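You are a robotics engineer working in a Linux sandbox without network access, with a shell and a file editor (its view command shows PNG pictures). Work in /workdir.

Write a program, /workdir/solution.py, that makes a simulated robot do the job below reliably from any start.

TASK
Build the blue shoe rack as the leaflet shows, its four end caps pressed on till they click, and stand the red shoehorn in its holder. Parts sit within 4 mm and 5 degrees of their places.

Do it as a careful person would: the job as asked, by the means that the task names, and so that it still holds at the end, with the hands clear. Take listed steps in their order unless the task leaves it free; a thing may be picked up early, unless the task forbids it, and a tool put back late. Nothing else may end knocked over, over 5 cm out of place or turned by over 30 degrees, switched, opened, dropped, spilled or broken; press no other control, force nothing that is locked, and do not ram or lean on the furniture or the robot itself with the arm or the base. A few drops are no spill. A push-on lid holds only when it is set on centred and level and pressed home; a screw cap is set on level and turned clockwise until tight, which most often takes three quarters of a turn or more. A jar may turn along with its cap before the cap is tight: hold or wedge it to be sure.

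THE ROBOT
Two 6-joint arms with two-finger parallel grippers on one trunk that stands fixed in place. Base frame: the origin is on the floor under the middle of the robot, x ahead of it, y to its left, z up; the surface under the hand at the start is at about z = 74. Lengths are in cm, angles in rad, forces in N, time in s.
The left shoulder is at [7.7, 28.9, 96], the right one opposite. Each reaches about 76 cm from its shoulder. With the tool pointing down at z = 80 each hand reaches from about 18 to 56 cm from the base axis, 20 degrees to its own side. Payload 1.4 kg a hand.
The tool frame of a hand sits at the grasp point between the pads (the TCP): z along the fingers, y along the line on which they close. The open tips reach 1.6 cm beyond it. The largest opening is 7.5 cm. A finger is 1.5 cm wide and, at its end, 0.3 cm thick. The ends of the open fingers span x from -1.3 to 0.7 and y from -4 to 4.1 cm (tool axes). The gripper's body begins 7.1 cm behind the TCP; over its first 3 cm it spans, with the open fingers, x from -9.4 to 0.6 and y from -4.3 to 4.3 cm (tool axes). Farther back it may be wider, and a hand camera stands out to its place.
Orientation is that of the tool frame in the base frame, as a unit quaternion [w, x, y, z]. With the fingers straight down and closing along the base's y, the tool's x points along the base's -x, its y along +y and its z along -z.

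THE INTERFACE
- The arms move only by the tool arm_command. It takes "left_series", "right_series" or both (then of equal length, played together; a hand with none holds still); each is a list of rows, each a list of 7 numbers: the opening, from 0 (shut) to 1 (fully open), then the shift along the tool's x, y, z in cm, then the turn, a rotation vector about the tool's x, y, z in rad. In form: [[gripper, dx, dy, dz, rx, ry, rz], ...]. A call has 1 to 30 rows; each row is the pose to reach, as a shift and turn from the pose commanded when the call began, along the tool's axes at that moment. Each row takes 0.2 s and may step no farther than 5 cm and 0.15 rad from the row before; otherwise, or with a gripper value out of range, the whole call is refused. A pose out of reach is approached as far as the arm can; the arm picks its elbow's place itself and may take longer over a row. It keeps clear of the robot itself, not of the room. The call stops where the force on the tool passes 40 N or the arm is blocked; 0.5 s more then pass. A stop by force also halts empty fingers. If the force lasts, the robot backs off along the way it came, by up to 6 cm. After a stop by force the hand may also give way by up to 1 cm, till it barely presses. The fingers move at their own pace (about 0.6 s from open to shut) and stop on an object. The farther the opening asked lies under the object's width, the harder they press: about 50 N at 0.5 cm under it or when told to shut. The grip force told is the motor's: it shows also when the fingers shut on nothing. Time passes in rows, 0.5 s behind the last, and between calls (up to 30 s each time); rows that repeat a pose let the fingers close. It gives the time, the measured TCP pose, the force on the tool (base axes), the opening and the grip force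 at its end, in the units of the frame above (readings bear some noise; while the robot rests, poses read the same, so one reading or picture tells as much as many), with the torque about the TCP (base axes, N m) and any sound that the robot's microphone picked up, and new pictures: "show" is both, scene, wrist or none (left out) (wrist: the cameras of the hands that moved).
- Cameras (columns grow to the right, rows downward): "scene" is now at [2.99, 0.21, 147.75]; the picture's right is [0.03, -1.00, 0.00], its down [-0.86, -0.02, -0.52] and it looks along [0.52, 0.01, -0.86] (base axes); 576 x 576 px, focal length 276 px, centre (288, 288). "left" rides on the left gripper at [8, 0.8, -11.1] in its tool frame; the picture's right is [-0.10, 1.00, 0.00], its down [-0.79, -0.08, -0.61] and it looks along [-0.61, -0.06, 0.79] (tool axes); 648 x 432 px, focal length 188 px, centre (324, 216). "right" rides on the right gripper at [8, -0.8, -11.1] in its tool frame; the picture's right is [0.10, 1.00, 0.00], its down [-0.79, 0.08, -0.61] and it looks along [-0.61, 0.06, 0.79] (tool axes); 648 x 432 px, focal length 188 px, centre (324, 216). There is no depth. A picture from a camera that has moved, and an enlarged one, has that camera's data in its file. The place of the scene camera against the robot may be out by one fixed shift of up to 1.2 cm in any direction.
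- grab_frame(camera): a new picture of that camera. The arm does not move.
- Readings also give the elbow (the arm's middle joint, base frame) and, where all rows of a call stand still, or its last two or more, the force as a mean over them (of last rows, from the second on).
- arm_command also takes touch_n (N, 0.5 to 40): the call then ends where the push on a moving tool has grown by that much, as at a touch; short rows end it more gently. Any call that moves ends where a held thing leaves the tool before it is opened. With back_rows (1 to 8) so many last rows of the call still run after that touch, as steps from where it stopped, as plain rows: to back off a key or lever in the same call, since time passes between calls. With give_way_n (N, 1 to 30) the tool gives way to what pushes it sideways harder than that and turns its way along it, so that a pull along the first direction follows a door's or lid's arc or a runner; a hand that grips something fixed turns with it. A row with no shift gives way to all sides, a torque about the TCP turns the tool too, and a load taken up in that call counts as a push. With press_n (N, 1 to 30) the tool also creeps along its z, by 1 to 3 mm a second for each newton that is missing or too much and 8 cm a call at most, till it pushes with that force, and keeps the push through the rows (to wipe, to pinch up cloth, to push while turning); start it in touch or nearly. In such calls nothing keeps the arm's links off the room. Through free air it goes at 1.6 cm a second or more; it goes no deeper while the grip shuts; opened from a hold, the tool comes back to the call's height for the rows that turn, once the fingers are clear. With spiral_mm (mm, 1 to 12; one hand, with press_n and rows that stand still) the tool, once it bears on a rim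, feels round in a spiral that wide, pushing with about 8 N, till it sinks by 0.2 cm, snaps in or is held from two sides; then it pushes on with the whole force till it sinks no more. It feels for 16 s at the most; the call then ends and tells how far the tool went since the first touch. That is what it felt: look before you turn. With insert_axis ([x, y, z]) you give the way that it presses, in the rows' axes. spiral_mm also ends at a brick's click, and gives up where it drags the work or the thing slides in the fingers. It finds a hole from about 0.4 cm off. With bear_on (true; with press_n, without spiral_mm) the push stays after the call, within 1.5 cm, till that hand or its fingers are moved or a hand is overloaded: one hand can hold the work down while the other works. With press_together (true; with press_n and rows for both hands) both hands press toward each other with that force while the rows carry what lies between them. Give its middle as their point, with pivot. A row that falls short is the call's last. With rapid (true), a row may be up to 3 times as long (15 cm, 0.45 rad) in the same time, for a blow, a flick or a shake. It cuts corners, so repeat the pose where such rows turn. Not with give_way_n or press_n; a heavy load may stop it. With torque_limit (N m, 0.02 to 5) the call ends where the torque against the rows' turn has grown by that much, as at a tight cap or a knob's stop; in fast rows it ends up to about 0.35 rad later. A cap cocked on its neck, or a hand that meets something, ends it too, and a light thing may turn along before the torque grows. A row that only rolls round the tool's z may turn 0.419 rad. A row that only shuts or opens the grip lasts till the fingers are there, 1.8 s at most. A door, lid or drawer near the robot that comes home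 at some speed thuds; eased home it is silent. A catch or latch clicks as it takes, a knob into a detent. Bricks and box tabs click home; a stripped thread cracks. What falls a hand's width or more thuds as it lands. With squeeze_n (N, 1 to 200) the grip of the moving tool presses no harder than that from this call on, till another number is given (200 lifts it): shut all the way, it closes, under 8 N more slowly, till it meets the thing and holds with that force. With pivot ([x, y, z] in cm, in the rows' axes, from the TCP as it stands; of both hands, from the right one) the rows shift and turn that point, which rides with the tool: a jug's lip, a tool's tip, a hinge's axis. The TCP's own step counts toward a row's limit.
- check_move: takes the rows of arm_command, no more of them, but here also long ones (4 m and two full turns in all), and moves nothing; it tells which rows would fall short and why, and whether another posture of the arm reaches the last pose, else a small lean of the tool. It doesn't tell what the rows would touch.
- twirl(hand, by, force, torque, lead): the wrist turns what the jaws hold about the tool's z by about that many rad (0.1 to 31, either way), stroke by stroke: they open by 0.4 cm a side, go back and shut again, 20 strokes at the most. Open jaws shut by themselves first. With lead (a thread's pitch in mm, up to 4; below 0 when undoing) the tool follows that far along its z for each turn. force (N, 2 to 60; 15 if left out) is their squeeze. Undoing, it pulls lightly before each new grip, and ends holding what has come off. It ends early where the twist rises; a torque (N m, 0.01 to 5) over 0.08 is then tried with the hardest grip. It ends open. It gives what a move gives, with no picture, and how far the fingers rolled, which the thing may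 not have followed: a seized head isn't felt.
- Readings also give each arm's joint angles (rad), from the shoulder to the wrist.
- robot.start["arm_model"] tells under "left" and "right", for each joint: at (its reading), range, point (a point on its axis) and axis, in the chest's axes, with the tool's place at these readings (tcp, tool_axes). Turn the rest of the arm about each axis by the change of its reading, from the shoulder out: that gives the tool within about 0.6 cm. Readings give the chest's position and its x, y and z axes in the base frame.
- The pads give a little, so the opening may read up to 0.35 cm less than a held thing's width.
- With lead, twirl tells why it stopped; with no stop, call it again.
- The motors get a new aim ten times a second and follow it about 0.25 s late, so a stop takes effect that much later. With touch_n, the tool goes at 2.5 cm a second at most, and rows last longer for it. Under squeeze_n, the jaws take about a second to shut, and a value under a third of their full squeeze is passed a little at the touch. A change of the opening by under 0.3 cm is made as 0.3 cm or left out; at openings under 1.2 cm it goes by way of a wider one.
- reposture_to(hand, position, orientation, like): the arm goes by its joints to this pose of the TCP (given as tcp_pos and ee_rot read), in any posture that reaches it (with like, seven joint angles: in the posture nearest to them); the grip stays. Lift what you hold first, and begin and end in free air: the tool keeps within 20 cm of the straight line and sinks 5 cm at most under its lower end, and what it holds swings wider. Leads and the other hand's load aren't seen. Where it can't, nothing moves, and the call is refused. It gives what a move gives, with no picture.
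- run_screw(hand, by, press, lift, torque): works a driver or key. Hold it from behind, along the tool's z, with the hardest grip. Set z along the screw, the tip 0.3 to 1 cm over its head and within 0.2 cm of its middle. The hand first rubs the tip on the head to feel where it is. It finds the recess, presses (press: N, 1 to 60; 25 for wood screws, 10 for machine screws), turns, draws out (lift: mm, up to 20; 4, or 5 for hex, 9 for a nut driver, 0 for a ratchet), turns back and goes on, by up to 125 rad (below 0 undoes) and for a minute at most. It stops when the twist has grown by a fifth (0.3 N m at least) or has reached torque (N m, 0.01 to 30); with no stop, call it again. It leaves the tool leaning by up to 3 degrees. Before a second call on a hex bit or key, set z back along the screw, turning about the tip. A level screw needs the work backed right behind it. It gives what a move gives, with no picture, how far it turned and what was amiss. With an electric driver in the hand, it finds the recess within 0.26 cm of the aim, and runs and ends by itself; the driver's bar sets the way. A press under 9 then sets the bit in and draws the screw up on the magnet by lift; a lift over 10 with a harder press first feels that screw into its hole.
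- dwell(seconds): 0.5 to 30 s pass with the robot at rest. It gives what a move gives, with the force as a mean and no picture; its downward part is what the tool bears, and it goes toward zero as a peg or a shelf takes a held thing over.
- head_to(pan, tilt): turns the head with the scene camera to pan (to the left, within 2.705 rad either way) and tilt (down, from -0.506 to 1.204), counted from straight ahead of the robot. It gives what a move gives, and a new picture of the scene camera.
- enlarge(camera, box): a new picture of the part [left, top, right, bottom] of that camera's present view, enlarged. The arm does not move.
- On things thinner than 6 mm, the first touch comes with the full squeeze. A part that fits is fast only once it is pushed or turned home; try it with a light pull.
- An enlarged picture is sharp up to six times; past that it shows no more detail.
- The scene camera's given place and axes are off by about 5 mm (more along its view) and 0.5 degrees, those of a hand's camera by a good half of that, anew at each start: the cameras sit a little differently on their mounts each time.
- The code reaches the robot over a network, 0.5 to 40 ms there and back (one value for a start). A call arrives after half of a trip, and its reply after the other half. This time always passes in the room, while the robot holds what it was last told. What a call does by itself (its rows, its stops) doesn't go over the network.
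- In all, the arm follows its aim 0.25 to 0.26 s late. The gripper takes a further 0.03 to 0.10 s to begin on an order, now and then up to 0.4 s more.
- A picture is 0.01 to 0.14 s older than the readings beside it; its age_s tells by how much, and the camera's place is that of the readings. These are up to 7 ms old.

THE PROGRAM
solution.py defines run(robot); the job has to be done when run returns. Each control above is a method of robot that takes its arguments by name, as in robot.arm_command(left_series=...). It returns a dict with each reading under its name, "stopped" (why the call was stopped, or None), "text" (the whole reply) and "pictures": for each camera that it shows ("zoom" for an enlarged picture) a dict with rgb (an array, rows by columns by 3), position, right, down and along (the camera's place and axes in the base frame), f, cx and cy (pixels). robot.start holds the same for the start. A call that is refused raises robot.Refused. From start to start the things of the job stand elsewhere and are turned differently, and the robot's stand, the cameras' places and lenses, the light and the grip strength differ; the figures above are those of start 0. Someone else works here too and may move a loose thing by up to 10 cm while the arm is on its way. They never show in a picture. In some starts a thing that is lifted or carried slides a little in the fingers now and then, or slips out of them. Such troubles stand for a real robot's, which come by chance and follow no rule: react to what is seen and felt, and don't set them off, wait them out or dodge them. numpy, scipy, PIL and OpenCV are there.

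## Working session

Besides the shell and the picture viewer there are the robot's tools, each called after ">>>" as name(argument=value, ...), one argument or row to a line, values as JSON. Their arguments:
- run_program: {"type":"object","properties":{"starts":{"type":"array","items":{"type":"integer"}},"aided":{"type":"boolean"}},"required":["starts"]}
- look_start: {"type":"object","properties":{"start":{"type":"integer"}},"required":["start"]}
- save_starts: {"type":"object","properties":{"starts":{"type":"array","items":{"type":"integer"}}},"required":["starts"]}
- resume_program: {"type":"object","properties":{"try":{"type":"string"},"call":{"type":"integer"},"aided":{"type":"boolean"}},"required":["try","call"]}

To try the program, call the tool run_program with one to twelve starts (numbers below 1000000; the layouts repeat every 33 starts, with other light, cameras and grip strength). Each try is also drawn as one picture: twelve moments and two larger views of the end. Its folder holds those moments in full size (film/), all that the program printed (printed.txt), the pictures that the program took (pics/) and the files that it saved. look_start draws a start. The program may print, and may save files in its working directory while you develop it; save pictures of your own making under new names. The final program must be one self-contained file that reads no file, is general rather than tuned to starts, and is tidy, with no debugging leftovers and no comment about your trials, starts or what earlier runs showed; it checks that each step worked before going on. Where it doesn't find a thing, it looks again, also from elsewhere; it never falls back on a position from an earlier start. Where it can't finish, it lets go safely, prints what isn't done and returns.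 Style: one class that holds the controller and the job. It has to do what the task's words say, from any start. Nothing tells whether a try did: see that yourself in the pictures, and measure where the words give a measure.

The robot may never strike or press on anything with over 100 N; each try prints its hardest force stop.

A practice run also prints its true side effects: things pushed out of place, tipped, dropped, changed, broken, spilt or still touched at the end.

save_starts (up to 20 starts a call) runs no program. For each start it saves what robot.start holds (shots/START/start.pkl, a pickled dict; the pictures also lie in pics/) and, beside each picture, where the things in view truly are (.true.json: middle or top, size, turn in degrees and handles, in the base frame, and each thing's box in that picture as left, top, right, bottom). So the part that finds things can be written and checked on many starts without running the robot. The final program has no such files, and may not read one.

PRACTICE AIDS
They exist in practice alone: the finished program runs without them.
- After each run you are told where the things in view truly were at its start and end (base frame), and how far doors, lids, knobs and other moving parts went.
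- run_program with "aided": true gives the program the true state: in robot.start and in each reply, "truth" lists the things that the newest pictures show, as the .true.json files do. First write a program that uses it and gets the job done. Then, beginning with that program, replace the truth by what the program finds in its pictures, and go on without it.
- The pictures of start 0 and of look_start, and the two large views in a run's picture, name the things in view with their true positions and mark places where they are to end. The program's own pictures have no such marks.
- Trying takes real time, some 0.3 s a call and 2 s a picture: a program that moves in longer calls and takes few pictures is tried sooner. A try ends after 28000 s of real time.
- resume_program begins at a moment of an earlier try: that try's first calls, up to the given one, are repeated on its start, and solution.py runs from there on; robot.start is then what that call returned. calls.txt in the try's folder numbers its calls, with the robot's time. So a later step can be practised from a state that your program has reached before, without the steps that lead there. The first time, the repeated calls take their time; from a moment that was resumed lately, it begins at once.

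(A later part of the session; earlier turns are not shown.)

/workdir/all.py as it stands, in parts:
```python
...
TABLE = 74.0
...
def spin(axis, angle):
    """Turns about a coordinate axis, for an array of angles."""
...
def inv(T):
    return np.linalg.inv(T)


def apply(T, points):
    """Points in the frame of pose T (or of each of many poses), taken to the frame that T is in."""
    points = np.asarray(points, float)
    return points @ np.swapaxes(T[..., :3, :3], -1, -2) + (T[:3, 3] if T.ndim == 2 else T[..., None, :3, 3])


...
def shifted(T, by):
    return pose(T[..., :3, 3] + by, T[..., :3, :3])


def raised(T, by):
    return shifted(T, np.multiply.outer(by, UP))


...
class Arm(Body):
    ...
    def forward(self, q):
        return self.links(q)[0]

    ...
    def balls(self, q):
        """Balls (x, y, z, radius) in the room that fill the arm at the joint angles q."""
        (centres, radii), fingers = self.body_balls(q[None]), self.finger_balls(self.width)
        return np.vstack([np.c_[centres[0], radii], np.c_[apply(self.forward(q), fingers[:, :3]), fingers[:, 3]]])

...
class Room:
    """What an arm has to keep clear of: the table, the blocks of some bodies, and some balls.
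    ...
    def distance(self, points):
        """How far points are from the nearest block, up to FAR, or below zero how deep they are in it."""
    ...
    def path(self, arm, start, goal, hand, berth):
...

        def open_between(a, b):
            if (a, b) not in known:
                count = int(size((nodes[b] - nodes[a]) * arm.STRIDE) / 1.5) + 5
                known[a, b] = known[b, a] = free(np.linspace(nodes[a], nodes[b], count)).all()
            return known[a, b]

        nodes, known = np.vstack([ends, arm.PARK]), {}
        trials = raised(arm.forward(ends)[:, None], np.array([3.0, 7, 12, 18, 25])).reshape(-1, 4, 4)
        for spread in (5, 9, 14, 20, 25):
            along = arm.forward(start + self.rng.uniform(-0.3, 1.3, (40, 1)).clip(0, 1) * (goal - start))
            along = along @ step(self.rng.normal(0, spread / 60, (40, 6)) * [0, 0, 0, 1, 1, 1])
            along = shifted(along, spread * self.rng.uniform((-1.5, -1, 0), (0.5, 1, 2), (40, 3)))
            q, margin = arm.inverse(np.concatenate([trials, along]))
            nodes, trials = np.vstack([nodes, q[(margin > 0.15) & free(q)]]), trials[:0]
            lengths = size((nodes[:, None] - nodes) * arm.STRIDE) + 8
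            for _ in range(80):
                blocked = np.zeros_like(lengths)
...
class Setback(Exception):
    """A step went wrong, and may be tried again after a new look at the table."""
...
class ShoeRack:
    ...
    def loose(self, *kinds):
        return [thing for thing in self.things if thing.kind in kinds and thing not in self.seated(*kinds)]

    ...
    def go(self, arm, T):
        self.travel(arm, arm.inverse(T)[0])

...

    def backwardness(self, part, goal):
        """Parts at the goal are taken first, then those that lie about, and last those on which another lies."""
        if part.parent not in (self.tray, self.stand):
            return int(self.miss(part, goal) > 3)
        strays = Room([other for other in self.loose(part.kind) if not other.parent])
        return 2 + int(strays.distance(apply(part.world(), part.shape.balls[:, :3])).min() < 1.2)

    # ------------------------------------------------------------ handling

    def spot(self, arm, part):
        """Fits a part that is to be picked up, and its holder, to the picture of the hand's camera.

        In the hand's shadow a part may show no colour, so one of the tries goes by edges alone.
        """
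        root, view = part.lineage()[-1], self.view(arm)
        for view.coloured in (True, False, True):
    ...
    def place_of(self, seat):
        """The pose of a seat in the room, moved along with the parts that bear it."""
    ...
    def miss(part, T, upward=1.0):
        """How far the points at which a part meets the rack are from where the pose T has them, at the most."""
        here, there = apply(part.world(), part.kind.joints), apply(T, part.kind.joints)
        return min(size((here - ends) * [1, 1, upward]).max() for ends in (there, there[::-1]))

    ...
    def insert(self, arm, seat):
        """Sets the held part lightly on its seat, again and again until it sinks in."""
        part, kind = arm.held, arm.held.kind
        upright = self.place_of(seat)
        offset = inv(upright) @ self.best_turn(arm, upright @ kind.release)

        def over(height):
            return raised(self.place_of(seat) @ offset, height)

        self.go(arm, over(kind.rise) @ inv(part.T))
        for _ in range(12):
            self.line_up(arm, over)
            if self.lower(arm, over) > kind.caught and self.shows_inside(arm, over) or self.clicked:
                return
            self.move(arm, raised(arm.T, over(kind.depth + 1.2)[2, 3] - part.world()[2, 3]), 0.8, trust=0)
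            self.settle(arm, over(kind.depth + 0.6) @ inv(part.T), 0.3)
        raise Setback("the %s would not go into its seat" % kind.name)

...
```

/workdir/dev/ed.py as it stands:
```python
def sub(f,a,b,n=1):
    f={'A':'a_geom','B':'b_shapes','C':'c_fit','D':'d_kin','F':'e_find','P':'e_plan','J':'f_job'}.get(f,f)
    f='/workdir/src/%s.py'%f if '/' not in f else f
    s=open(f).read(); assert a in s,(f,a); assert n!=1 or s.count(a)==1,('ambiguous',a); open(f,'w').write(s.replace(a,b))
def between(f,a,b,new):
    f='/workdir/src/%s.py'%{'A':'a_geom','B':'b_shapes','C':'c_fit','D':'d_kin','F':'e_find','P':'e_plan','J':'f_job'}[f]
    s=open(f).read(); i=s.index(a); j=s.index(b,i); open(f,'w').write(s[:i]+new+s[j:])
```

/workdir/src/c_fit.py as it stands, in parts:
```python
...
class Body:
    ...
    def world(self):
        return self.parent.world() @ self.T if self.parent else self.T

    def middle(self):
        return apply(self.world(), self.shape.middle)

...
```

```bash
cd /workdir/dev && cat > e90.py <<'E'
from ed import *
sub('J','''        def over(height):
            return raised(self.place_of(seat) @ offset, height)

        self.go(arm, over(kind.rise) @ inv(part.T))
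        for _ in range(12):
''','''        def over(height):
            return shifted(self.place_of(seat) @ offset, spin(2, 2.4 * tried) @ (0.013 * tried, 0, height))

        self.go(arm, raised(upright @ offset, kind.rise) @ inv(part.T))
        for tried in range(10):
''')
sub('J','''"""Sets the held part lightly on its seat, again and again until it sinks in."""''','''"""Sets the held part lightly on its seat, each time a little farther aside, until it sinks in."""''')
sub('J','''        raise Setback("the %s would not go into its seat" % kind.name)''','''        self.shunned.append(over(0) @ inv(part.T))
        raise Setback("the %s would not go into its seat" % kind.name)''')
between('J','''        """Parts at the goal are taken first''','''    # ------------------------------------------------------------ handling''','''        """The order in which parts are taken: at the goal, on other things, on the table, in their holder, under another."""
        if part.parent not in (self.tray, self.stand):
            return int(self.miss(part, goal) > 3) + int(part.middle()[2] < TABLE + 2)
        strays = Room([other for other in self.loose(part.kind) if not other.parent])
        return 3 + int(strays.distance(apply(part.world(), part.shape.balls[:, :3])).min() < 1.2)

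''')
sub('P','''        trials = raised(arm.forward(ends)[:, None], np.array([3.0, 7, 12, 18, 25])).reshape(-1, 4, 4)
''','''        tools, ways = arm.forward(ends)[:, None], np.array([3.0, 7, 12, 18, 25])
        trials = np.reshape([raised(tools, ways), tools @ raised(np.eye(4), -ways)], (-1, 4, 4))
''')
E
PYTHONPATH=. python3 e90.py && cd .. && dev/build.sh dev && cat dev/build.sh && cat src/c_fit.py src/e_find.py
```

```text
2192 solution.py
unused: [] long lines: []
#!/bin/bash
cd /workdir; cat src/[a-f]_*.py > solution.py
if [ "$1" = dev ]; then cat dev/debug.py >> solution.py; shift; for l in "$@"; do echo "$l" >> solution.py; done; fi
python3 -m py_compile solution.py && wc -l solution.py && python3 dev/lint.py


# ---------------------------------------------------------------- fitting shapes to pictures

class Body:
    """A pose relative to a parent (or to the room), with the shape that rides on it."""

    def __init__(self, T, shape=None, parent=None, kind=None):
        self.T, self.shape, self.parent, self.kind, self.slots = T, shape, parent, kind, None

    def world(self):
        return self.parent.world() @ self.T if self.parent else self.T

    def middle(self):
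        return apply(self.world(), self.shape.middle)

    def hull(self):
        return apply(self.world(), self.shape.hull)

    def lineage(self):
        return [self] + (self.parent.lineage() if self.parent else [])

    def put(self, T, parent=None):
        """Sets the pose in the room, and what the body moves with from now on."""
        self.T, self.parent = inv(parent.world()) @ T if parent else T, parent

    def basis(self):
        """How the pose moves with the body's estimated numbers."""
        return np.eye(6)

    def nudge(self, by):
        self.T = self.T @ step(by)


class Belief:
    """The joint covariance of all that is estimated: the poses of things and cameras, and the arms' errors."""

    def __init__(self):
        self.P, self.bodies = np.zeros((0, 0)), []

    def add(self, body, spread=(0,) * 6):
        body.slots = len(self.P) + np.arange(len(spread))
        self.P = block_diag(self.P, np.diag(np.square(spread)))
        self.bodies.append(body)
        return body

    def fade(self, slots, kept):
        self.P[slots] *= kept
        self.P[:, slots] *= kept

    def doubt(self, body, spread, frame=None, afresh=False):
        """Adds doubt of three shifts and three turns, in the axes of frame or else level about the body's middle."""
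        slots = body.slots[-6:]
        if afresh:
            self.fade(slots, 0)
        A = adjoint(inv(body.world()) @ (pose(body.middle()) if frame is None else frame)) * spread
        self.P[np.ix_(slots, slots)] += A @ A.T

    def attach(self, body, parent):
        """Lets the body, where it is now, move with another parent."""
        M, back = np.eye(len(self.P)), inv(body.world())
        M[body.slots] = 0
        for sign, nodes in ((1, body.lineage()), (-1, parent.lineage() if parent else [])):
            for node in nodes:
                M[np.ix_(body.slots, node.slots)] += sign * adjoint(back @ node.world()) @ node.basis()
        self.P = M @ self.P @ M.T
        body.put(body.world(), parent)

    def basis(self, bodies):
        G = np.zeros((6 * len(bodies), len(self.P)))
        for k, body in enumerate(bodies):
            G[6 * k:6 * k + 6, body.slots] = body.basis()
        return G

    def update(self, G, spread, offset, information):
        gain = self.P @ G.T
        change = gain @ np.linalg.solve(spread, offset)
        self.P -= gain @ np.linalg.solve(np.eye(len(G)) + information @ spread, information) @ gain.T
        self.P = (self.P + self.P.T) / 2
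        for body in self.bodies:
            body.nudge(change[body.slots])


class View:
    """A picture, the body of the camera that took it, and the bodies and balls that may block its sight.

    Fits pass over the pixels that are marked as left_out, and ask for a thing's colour only while it counts as coloured.
    """

    def __init__(self, picture, camera, solids=(), balls=np.zeros((0, 4))):
        self.camera, self.solids, self.balls, self.f = camera, list(solids), balls, float(picture["f"])
        self.centre = np.array([picture["cx"], picture["cy"]], float) - 0.5
        self.rgb = cv2.GaussianBlur(np.asarray(picture["rgb"], np.float32), (0, 0), 0.7)
        self.size = np.array(self.rgb.shape[1::-1])
        self.balanced = self.rgb / self.grey_cast()
        self.maps, self.left_out, self.coloured = {}, self.silhouette([]), True

    def grey_cast(self):
        pixels = self.rgb[::4, ::4].reshape(-1, 3) + 1
        tint = pixels / pixels.mean(1, keepdims=True)
        grey = (np.ptp(tint, axis=1) < 0.45) & (tint[:, 2] < 1.1) & (pixels.mean(1) > 0.5 * pixels.mean())
        return np.median(tint[grey], axis=0).astype(np.float32) if grey.sum() > 50 else np.ones(3, np.float32)

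    def colour(self, name):
        """How much each pixel has of a colour: about 0 for none and 1 for the full colour."""
        if name not in self.maps:
            r, g, b = np.moveaxis(self.balanced, 2, 0)
            total = r + g + b + 25
            if name == "blue":
                self.maps[name] = (b - r) / total / 0.3
            elif name == "red":
                self.maps[name] = (r - 2 * g + b) / total / 0.4
            elif name == "wood":
                self.maps[name] = (np.minimum(r - b, 2.5 * (g - b))) / total / 0.2
            else:
                self.maps[name] = np.log(total) / 0.7
        return self.maps[name]

    def project(self, points):
        local = apply(inv(self.camera.world()), points)
        depth = np.maximum(local[..., 2], 0.5)
        return self.centre + self.f * local[..., :2] / depth[..., None], local[..., 2]

    def shows(self, pixels, border=3):
        return ((pixels > border) & (pixels < self.size - 1 - border)).all(-1)

    @staticmethod
    def sample(image, pixels):
        grid = np.ascontiguousarray(pixels, np.float32).reshape(len(pixels), -1, 2)
        found = cv2.remap(image, grid, None, cv2.INTER_LINEAR, borderMode=cv2.BORDER_REPLICATE)
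        return found.reshape(pixels.shape[:-1] + image.shape[2:])

    def edge_maps(self, name, blur):
        """The strength of a colour's edges for six directions, widened by blur pixels."""
        if (name, blur) not in self.maps:
            image = cv2.GaussianBlur(self.colour(name), (0, 0), max(0.6, 0.3 * blur))
            scale = max(1.0, 0.4 * blur) / 8
            gx, gy = cv2.Sobel(image, cv2.CV_32F, 1, 0, scale=scale), cv2.Sobel(image, cv2.CV_32F, 0, 1, scale=scale)
            size = np.hypot(gx, gy) + 1e-6
            strength = np.tanh(size / 0.1)
            self.maps[name, blur] = np.stack([
                cv2.GaussianBlur(strength * (((gx * np.cos(a) + gy * np.sin(a)) / size) ** 4 - 0.2), (0, 0), blur)
                for a in np.arange(6, dtype=np.float32) * np.float32(np.pi / 6)])
        return self.maps[name, blur]

    def silhouette(self, bodies, border=0):
        """The pixels that the bodies cover, and those within a border of cm round them."""
        mask = np.zeros(self.rgb.shape[:2], np.uint8)
        for body in bodies:
            for solid in body.shape.solids:
                pixels, depth = self.project(apply(body.world(), solid))
                if depth.min() > 1:
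                    outline = cv2.convexHull(np.rint(pixels).astype(np.int32))
                    cv2.fillConvexPoly(mask, outline, 1)
                    cv2.polylines(mask, [outline], True, 1, max(1, int(2 * border * self.f / depth.mean())))
        return mask


def hidden(eye, points, bodies, balls):
    """Which points have one of the balls, or a solid of the bodies, between them and the eye."""
    rays, far = unit(points - eye), size(points - eye)

    def behind(centres, radii):
        along = np.clip(rays @ (centres - eye).T, 0, far[:, None])
        return (size(centres - eye) ** 2 - 2 * along * (rays @ (centres - eye).T) + along ** 2 < radii ** 2).any(1)

    covered = behind(balls[:, :3], balls[:, 3])
    for body in bodies:
        near = np.flatnonzero(behind(body.middle()[None], body.shape.radius) & ~covered)
        back = inv(body.world())
        start, way = apply(back, eye), (rays[near] * (far[near, None] - 0.12)) @ back[:3, :3].T
        for planes in body.shape.planes if len(near) else ():
            height, slope = planes[:, :3] @ start + planes[:, 3] + 0.002, way @ planes[:, :3].T
            at = -height / np.where(np.abs(slope) < 1e-9, 1e-9, slope)
            covered[near] |= np.where(slope < 0, at, 0).max(1) < np.where(slope >= 0, at, 1).min(1).clip(max=1)
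    return covered


class Fit:
    """Moves bodies and cameras, within their doubt, until the targets' edges lie on edges in the pictures."""
    MODEL_ERROR = np.array([0.008, 0.008, 0.008, 0.0004, 0.0004, 0.0004])
    rng = np.random.default_rng(0)

    def __init__(self, belief, views, targets):
        self.belief, self.views, self.targets = belief, views, targets
        nodes = [node for body in targets + [view.camera for view in views] for node in body.lineage()]
        self.free = [node for node in dict.fromkeys(nodes) if node.slots is not None]
        self.prior = [body.T for body in self.free]
        self.basis = belief.basis(self.free)
        self.spread = self.basis @ belief.P @ self.basis.T + np.diag(np.tile(self.MODEL_ERROR ** 2, len(self.free)))
        self.stiffness, self.information = np.linalg.inv(self.spread), 0 * self.spread
        self.matches = []

    def offset(self):
        return np.concatenate([gap(T, body.T) for T, body in zip(self.prior, self.free)])

    def move(self, by):
        for k, body in enumerate(self.free):
            body.T = body.T @ step(by[6 * k:6 * k + 6])

    def undo(self):
        for T, body in zip(self.prior, self.free):
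            body.T = T

    def accept(self):
        offset = self.offset()
        self.undo()
        self.belief.update(self.basis, self.spread, offset, self.information)

    def solve(self, *wanted):
        """Refines the poses, as they are or else after coarse searches, and keeps the best match of the wanted."""
        def outcome():
            away = self.offset()
            score = np.mean([self.share(body, weighted=True) for body in wanted]) + self.share()
            return score - 0.002 * away @ self.stiffness @ away, [body.T for body in self.free], self.information, self.matches

        self.refine()
        best = outcome()
        for alone in [None, *(body for body in wanted if body.parent and body in self.free)] * 2:
            if all(self.share(body, weighted=True) > 0.84 for body in ([alone] if alone else wanted)):
                continue
            if not alone:
                self.undo()
            self.search(alone).refine()
            best = max(best, outcome(), key=lambda result: result[0])
            _, poses, self.information, self.matches = best
            for body, T in zip(self.free, poses):
                body.T = T
        return self

    def share(self, *bodies, weighted=False, least=12):
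        """The share of the visible edge points, of these targets or of all, that lie on an edge in the pictures."""
        sets = [(good, weights ** weighted) for body, weights, good in self.matches if body in bodies or not bodies]
        return sum(good @ weights for good, weights in sets) / max(sum(weights.sum() for _, weights in sets), least)

    def evidence(self):
        """By how much the edge points that are matched outweigh those that are not."""
        return sum(weights @ (good - 0.55) for _, weights, good in self.matches)

    def visible_edges(self, alone=None):
        for view in self.views:
            eye = view.camera.world()[:3, 3]
            for body in [alone] if alone else self.targets:
                T = body.world()
                edges = body.shape.outline(apply(inv(T), eye))
                pixels, depth = view.project(apply(T, edges[:, :3]))
                edges = edges[view.shows(pixels) & (depth > 2) & (view.sample(view.left_out, pixels) == 0)]
                points = apply(T, edges[:, :3])
                across = size(np.cross(unit(points - eye), edges[:, 3:] @ T[:3, :3].T))
                solids = dict.fromkeys(view.solids + [body]) if view.solids else ()
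                edges = edges[~hidden(eye, points, solids, view.balls) & (across > 0.2)]
                if len(edges):
                    yield view, body, edges

    def linearise(self, view, body, edges):
        """Pixels, image normals and depths of edge points, and how the pixels move with the free poses."""
        T, C = body.world(), view.camera.world()
        points = apply(T, edges[:, :3])
        pixels, depth = view.project(points)
        slope = (view.f * C[:3, :2].T - (pixels - view.centre)[:, :, None] * C[:3, 2]) / depth[:, None, None]
        along = unit(np.einsum("nij,nj->ni", slope, edges[:, 3:] @ T[:3, :3].T))
        motion = np.zeros((len(points), 2, len(self.spread)))
        for k, node in enumerate(self.free):
            sign = (node in body.lineage()) - (node in view.camera.lineage())
            if sign:
                N = node.world()
                lever = np.cross((points - N[:3, 3])[:, None], slope)
                motion[:, :, 6 * k:6 * k + 6] = sign * np.concatenate([slope @ N[:3, :3], lever @ N[:3, :3]], 2)
        return pixels, along[:, ::-1] * [-1, 1], depth, motion

    def search(self, alone=None):
        """A coarse random search over the free poses, or that of one target alone, on ever sharper edge maps."""
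        chosen = np.repeat([alone in (None, body) for body in self.free], 6)
        mean, covariance = -self.offset() * chosen, self.spread * np.outer(chosen, chosen)
        for _ in range(6):
            sets = []
            for view, body, edges in self.visible_edges(alone):
                edges = self.rng.permutation(edges)[:200]
                pixels, normals, _, motion = self.linearise(view, body, edges)
                width = np.sqrt(((motion @ covariance) * motion).sum((1, 2)).mean())
                sets.append((view, body.shape, edges, pixels, normals, motion, width))
            if all(width < 2 for *_, width in sets):
                break
            trials = self.rng.multivariate_normal(mean, covariance, 1500, method="eigh").astype(np.float32)
            trials[0] = 0
            away = trials + self.offset()
            score = -0.3 * ((away @ self.stiffness) * away).sum(1)
            for view, shape, edges, pixels, normals, motion, width in sets:
                blur = 1.5 if width < 7 else 3 if width < 16 else 6
                moves = trials @ motion.reshape(-1, len(mean)).T.astype(np.float32)
                at = np.clip(np.rint(pixels + moves.reshape(len(trials), -1, 2)), 0, view.size - 1).astype(int)
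                way = np.rint(np.arctan2(normals[:, 1], normals[:, 0]) / (np.pi / 6)).astype(int) % 6
                score += view.edge_maps(shape.colour, blur)[way, at[..., 1], at[..., 0]] @ shape.weights(edges) * max(1, blur / 2)
            best = trials[np.argsort(-score)[:40]]
            centre = best[:8].mean(0)
            self.move(centre)
            mean, covariance = 0 * mean, 1.5 * (best - centre).T @ (best - centre) / len(best) + 0.02 * covariance
        return self

    @staticmethod
    def nearby_edges(view, colour, pixels, normals, reach):
        """For each point, the offsets along its normal and the strengths of the three best edges."""
        offsets = np.arange(-reach - 1, reach + 1.01, 0.5)
        grid = pixels[:, None] + offsets[None, :, None] * normals[:, None]
        along = normals[:, None, ::-1] * [-1, 1]
        profile = sum(view.sample(view.rgb, grid + s * along) for s in (-1, 0, 1)) / 3
        change = np.linalg.norm(profile[:, 2:] - profile[:, :-2], axis=2)
        level = np.linalg.norm(profile[:, 1:-1], axis=2) + 40
        left, mid, right = change[:, :-2], change[:, 1:-1], change[:, 2:]
        strength = np.where((mid > left) & (mid >= right) & view.shows(grid[:, 2:-2], 1), mid / level[:, 1:-1], 0)
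        if view.coloured and colour != "grey":
            tint = np.clip(4 * view.sample(view.colour(colour), grid) - 0.8, 0, 1)
            farther = np.clip(4 * view.sample(view.colour(colour), 2 * grid - pixels[:, None]) - 0.8, 0, 0.4)
            strength *= np.maximum(ndimage.maximum_filter1d(tint, 9, axis=1)[:, 2:-2], farther.max(1, keepdims=True))
        where = offsets[2:-2] + 0.25 * (left - right) / np.minimum(left - 2 * mid + right, -1e-6)
        best = np.argsort(-strength, axis=1)[:, :3]
        return np.take_along_axis(where, best, 1), np.take_along_axis(strength, best, 1)

    def refine(self):
        for reach in (5, 3, 2.5):
            sets, owners, self.matches = [], [], []
            for view, body, edges in self.visible_edges():
                owners.append((body, body.shape.weights(edges)))
                pixels, normals, depth, motion = self.linearise(view, body, edges)
                scale = view.f / depth
                wide = reach * max(1.0, np.median(scale) / 20)
                where, strength = self.nearby_edges(view, body.shape.colour, pixels, normals, np.ceil(wide))
                noise = np.hypot(0.4, 0.025 * scale)
                sets.append((np.einsum("ni,nik->nk", normals, motion), where, strength, noise, wide + 0 * noise))
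            if not sets:
                break
            J, where, strength, noise, wide = (np.concatenate(column) for column in zip(*sets))
            trust = np.clip((strength - 0.015) / 0.05, 0, 1) * np.sqrt(strength / (strength[:, :1] + 1e-9))
            pull, by = self.stiffness @ self.offset(), np.zeros(len(self.spread))
            for share in (0.5, 0.35, 0.25, 0.15, 0, 0):
                miss = where - (J @ by)[:, None]
                weights = trust / (1 + (miss / np.maximum(1.5 * noise, share * wide)[:, None]) ** 2) ** 2
                pick = weights.argmax(1)[:, None]
                weight = 0.25 * weights.max(1) / noise ** 2
                self.information = J.T @ (J * weight[:, None])
                wanted = J.T @ (weight * np.take_along_axis(where, pick, 1)[:, 0])
                by = np.linalg.solve(self.information + self.stiffness, wanted - pull)
            self.move(by)
            good = ((np.abs(where - (J @ by)[:, None]) < 2.2 * noise[:, None]) & (strength > 0.025)).any(1)
            good = np.split(good, np.cumsum([len(weights) for _, weights in owners]))
            self.matches = [(*owner, found) for owner, found in zip(owners, good)]
        return self


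# ---------------------------------------------------------------- finding things on the table

class Chart:
    """A picture laid out on the table's plane: rows go along x, columns along y."""
    CELL = 0.4
    GRID = np.stack(np.meshgrid(np.arange(16, 92, CELL), np.arange(-70, 66, CELL), indexing="ij"), -1)

    def __init__(self, view, known):
        self.view = view
        self.covered = view.silhouette(known, 0.25)

    def level(self, height):
        return np.dstack([self.GRID, np.full(self.GRID.shape[:2], TABLE + height)])

    def laid_out(self, image, height):
        """The image's values at a height over the table, and where they are free to be seen."""
        pixels, depth = self.view.project(self.level(height))
        free = self.view.shows(pixels) & (depth > 2) & (View.sample(self.covered, pixels) == 0)
        screened = hidden(self.view.camera.world()[:3, 3], self.level(height).reshape(-1, 3), [], self.view.balls * [1, 1, 1, 0.8])
        return View.sample(image, pixels), free & ~screened.reshape(free.shape)

    def stencil(self, shape, T):
        """Weights that favour the shape's colour on its footprint and the lack of it a little way off."""
        half = int((size(apply(T, shape.hull)[:, :2]).max() + 3) / self.CELL)
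        inside = np.zeros((2 * half + 1,) * 2, np.uint8)
        for block in shape.blocks:
            cells = apply(T, corners(*block))[:, 1::-1] / self.CELL + half
            cv2.fillConvexPoly(inside, cv2.convexHull(np.rint(16 * cells).astype(np.int32)), 1, shift=4)
        away = ndimage.distance_transform_edt(1 - inside) * self.CELL
        around = (away > 1.2) & (away < 2.4)
        return (inside / inside.sum() - around / around.sum()).astype(np.float32)

    def likeness(self, colour, height):
        """How much each cell looks like a thing of a colour. A grey rod has a light streak beside a dark one."""
        tint, free = self.laid_out(self.view.colour(colour), height)
        if colour == "grey":
            streaks = ndimage.white_tophat(tint, 4), ndimage.black_tophat(tint, 5)
            tint = np.minimum(*(ndimage.maximum_filter(streak, 3) for streak in streaks)) / 0.3
        return np.where(free, np.clip(1.5 * tint - 0.3, 0, 1), 0.15).astype(np.float32)

    def places(self, shape, count, room):
        """The likeliest level poses on the table for a shape to lie in, clear of the blocks of a room."""
        rest, yaws = shape.resting(shape.rolls[0]), [0.0] if shape is CAP else degrees(0, 177, 3)
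        tint = self.likeness(shape.colour, apply(rest, shape.middle)[2])
        scores = np.stack([cv2.filter2D(tint, -1, self.stencil(shape, turned(2, yaw) @ rest)) for yaw in yaws])
        berth, least = (2.0, 0.1) if shape.colour == "grey" else (0.5, 0.17)
        best = scores.max(0) * (room.distance(self.level(1)) > berth)
        for _ in range(count):
            cell = np.unravel_index(best.argmax(), best.shape)
            if best[cell] > least:
                place = flat(*self.GRID[cell], TABLE, yaws[scores[:, cell[0], cell[1]].argmax()])
                reach = np.maximum(np.ptp(apply(rest, shape.hull), axis=0)[:2] / 2.5, 1.8)
                best[size((self.GRID - self.GRID[cell]) @ place[:2, :2] / reach) < 1] = 0
                yield place

    def wall(self, start):
        """The dark line in which the table meets a wall to the right of y = start, as a pose on that line."""
        light, free = self.laid_out(self.view.colour("grey"), 0)
        xs, ys = self.GRID[:, 0, 0] - 45, self.GRID[0, :, 1]
        dip = np.minimum(np.roll(light, 6, 1), np.roll(light, -6, 1)) - ndimage.uniform_filter(light, 3)
        dip = ndimage.minimum_filter(free, 13) * np.tanh(dip.clip(0) / 0.3)
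        lines = [(y, yaw) for y in ys[ys < start] for yaw in degrees(-15, 15, 0.5)]
        cells = np.rint((np.array([y + xs * np.tan(yaw) for y, yaw in lines]) - ys[0]) / self.CELL).astype(int)
        scores = dip[np.arange(len(xs)), cells.clip(0, len(ys) - 1)].mean(1)
        y, yaw = lines[scores.argmax()]
        return flat(45, y, TABLE, yaw)

    def leaflet(self):
        """The near edge of the largest white sheet, as a pose in its middle."""
        light, free = self.laid_out(self.view.colour("grey"), 0)
        ahead = np.abs(self.GRID[..., 1]) < 40
        excess = light - np.median(light[free & ahead & (self.GRID[..., 0] > 45)])
        white = ahead & (excess > 0.55 * np.percentile(excess[free & ahead], 97))
        patches = ndimage.label(ndimage.binary_closing(ndimage.binary_opening(white, np.ones((2, 5))), np.ones((5, 13))))[0]
        sheet = patches == np.bincount(patches[patches > 0], minlength=1).argmax()
        columns = np.flatnonzero(sheet.any(0))
        xs, ys = self.GRID[sheet.argmax(0)[columns], columns].T
        slope = np.median((xs[20:] - xs[:-20]) / (ys[20:] - ys[:-20]))
        x = np.percentile(xs - slope * ys, 30)
        first, last = ys[np.abs(xs - slope * ys - x) < 3][[0, -1]]
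        return flat(x + slope * (first + last) / 2, (first + last) / 2, TABLE, -np.arctan(slope))
```

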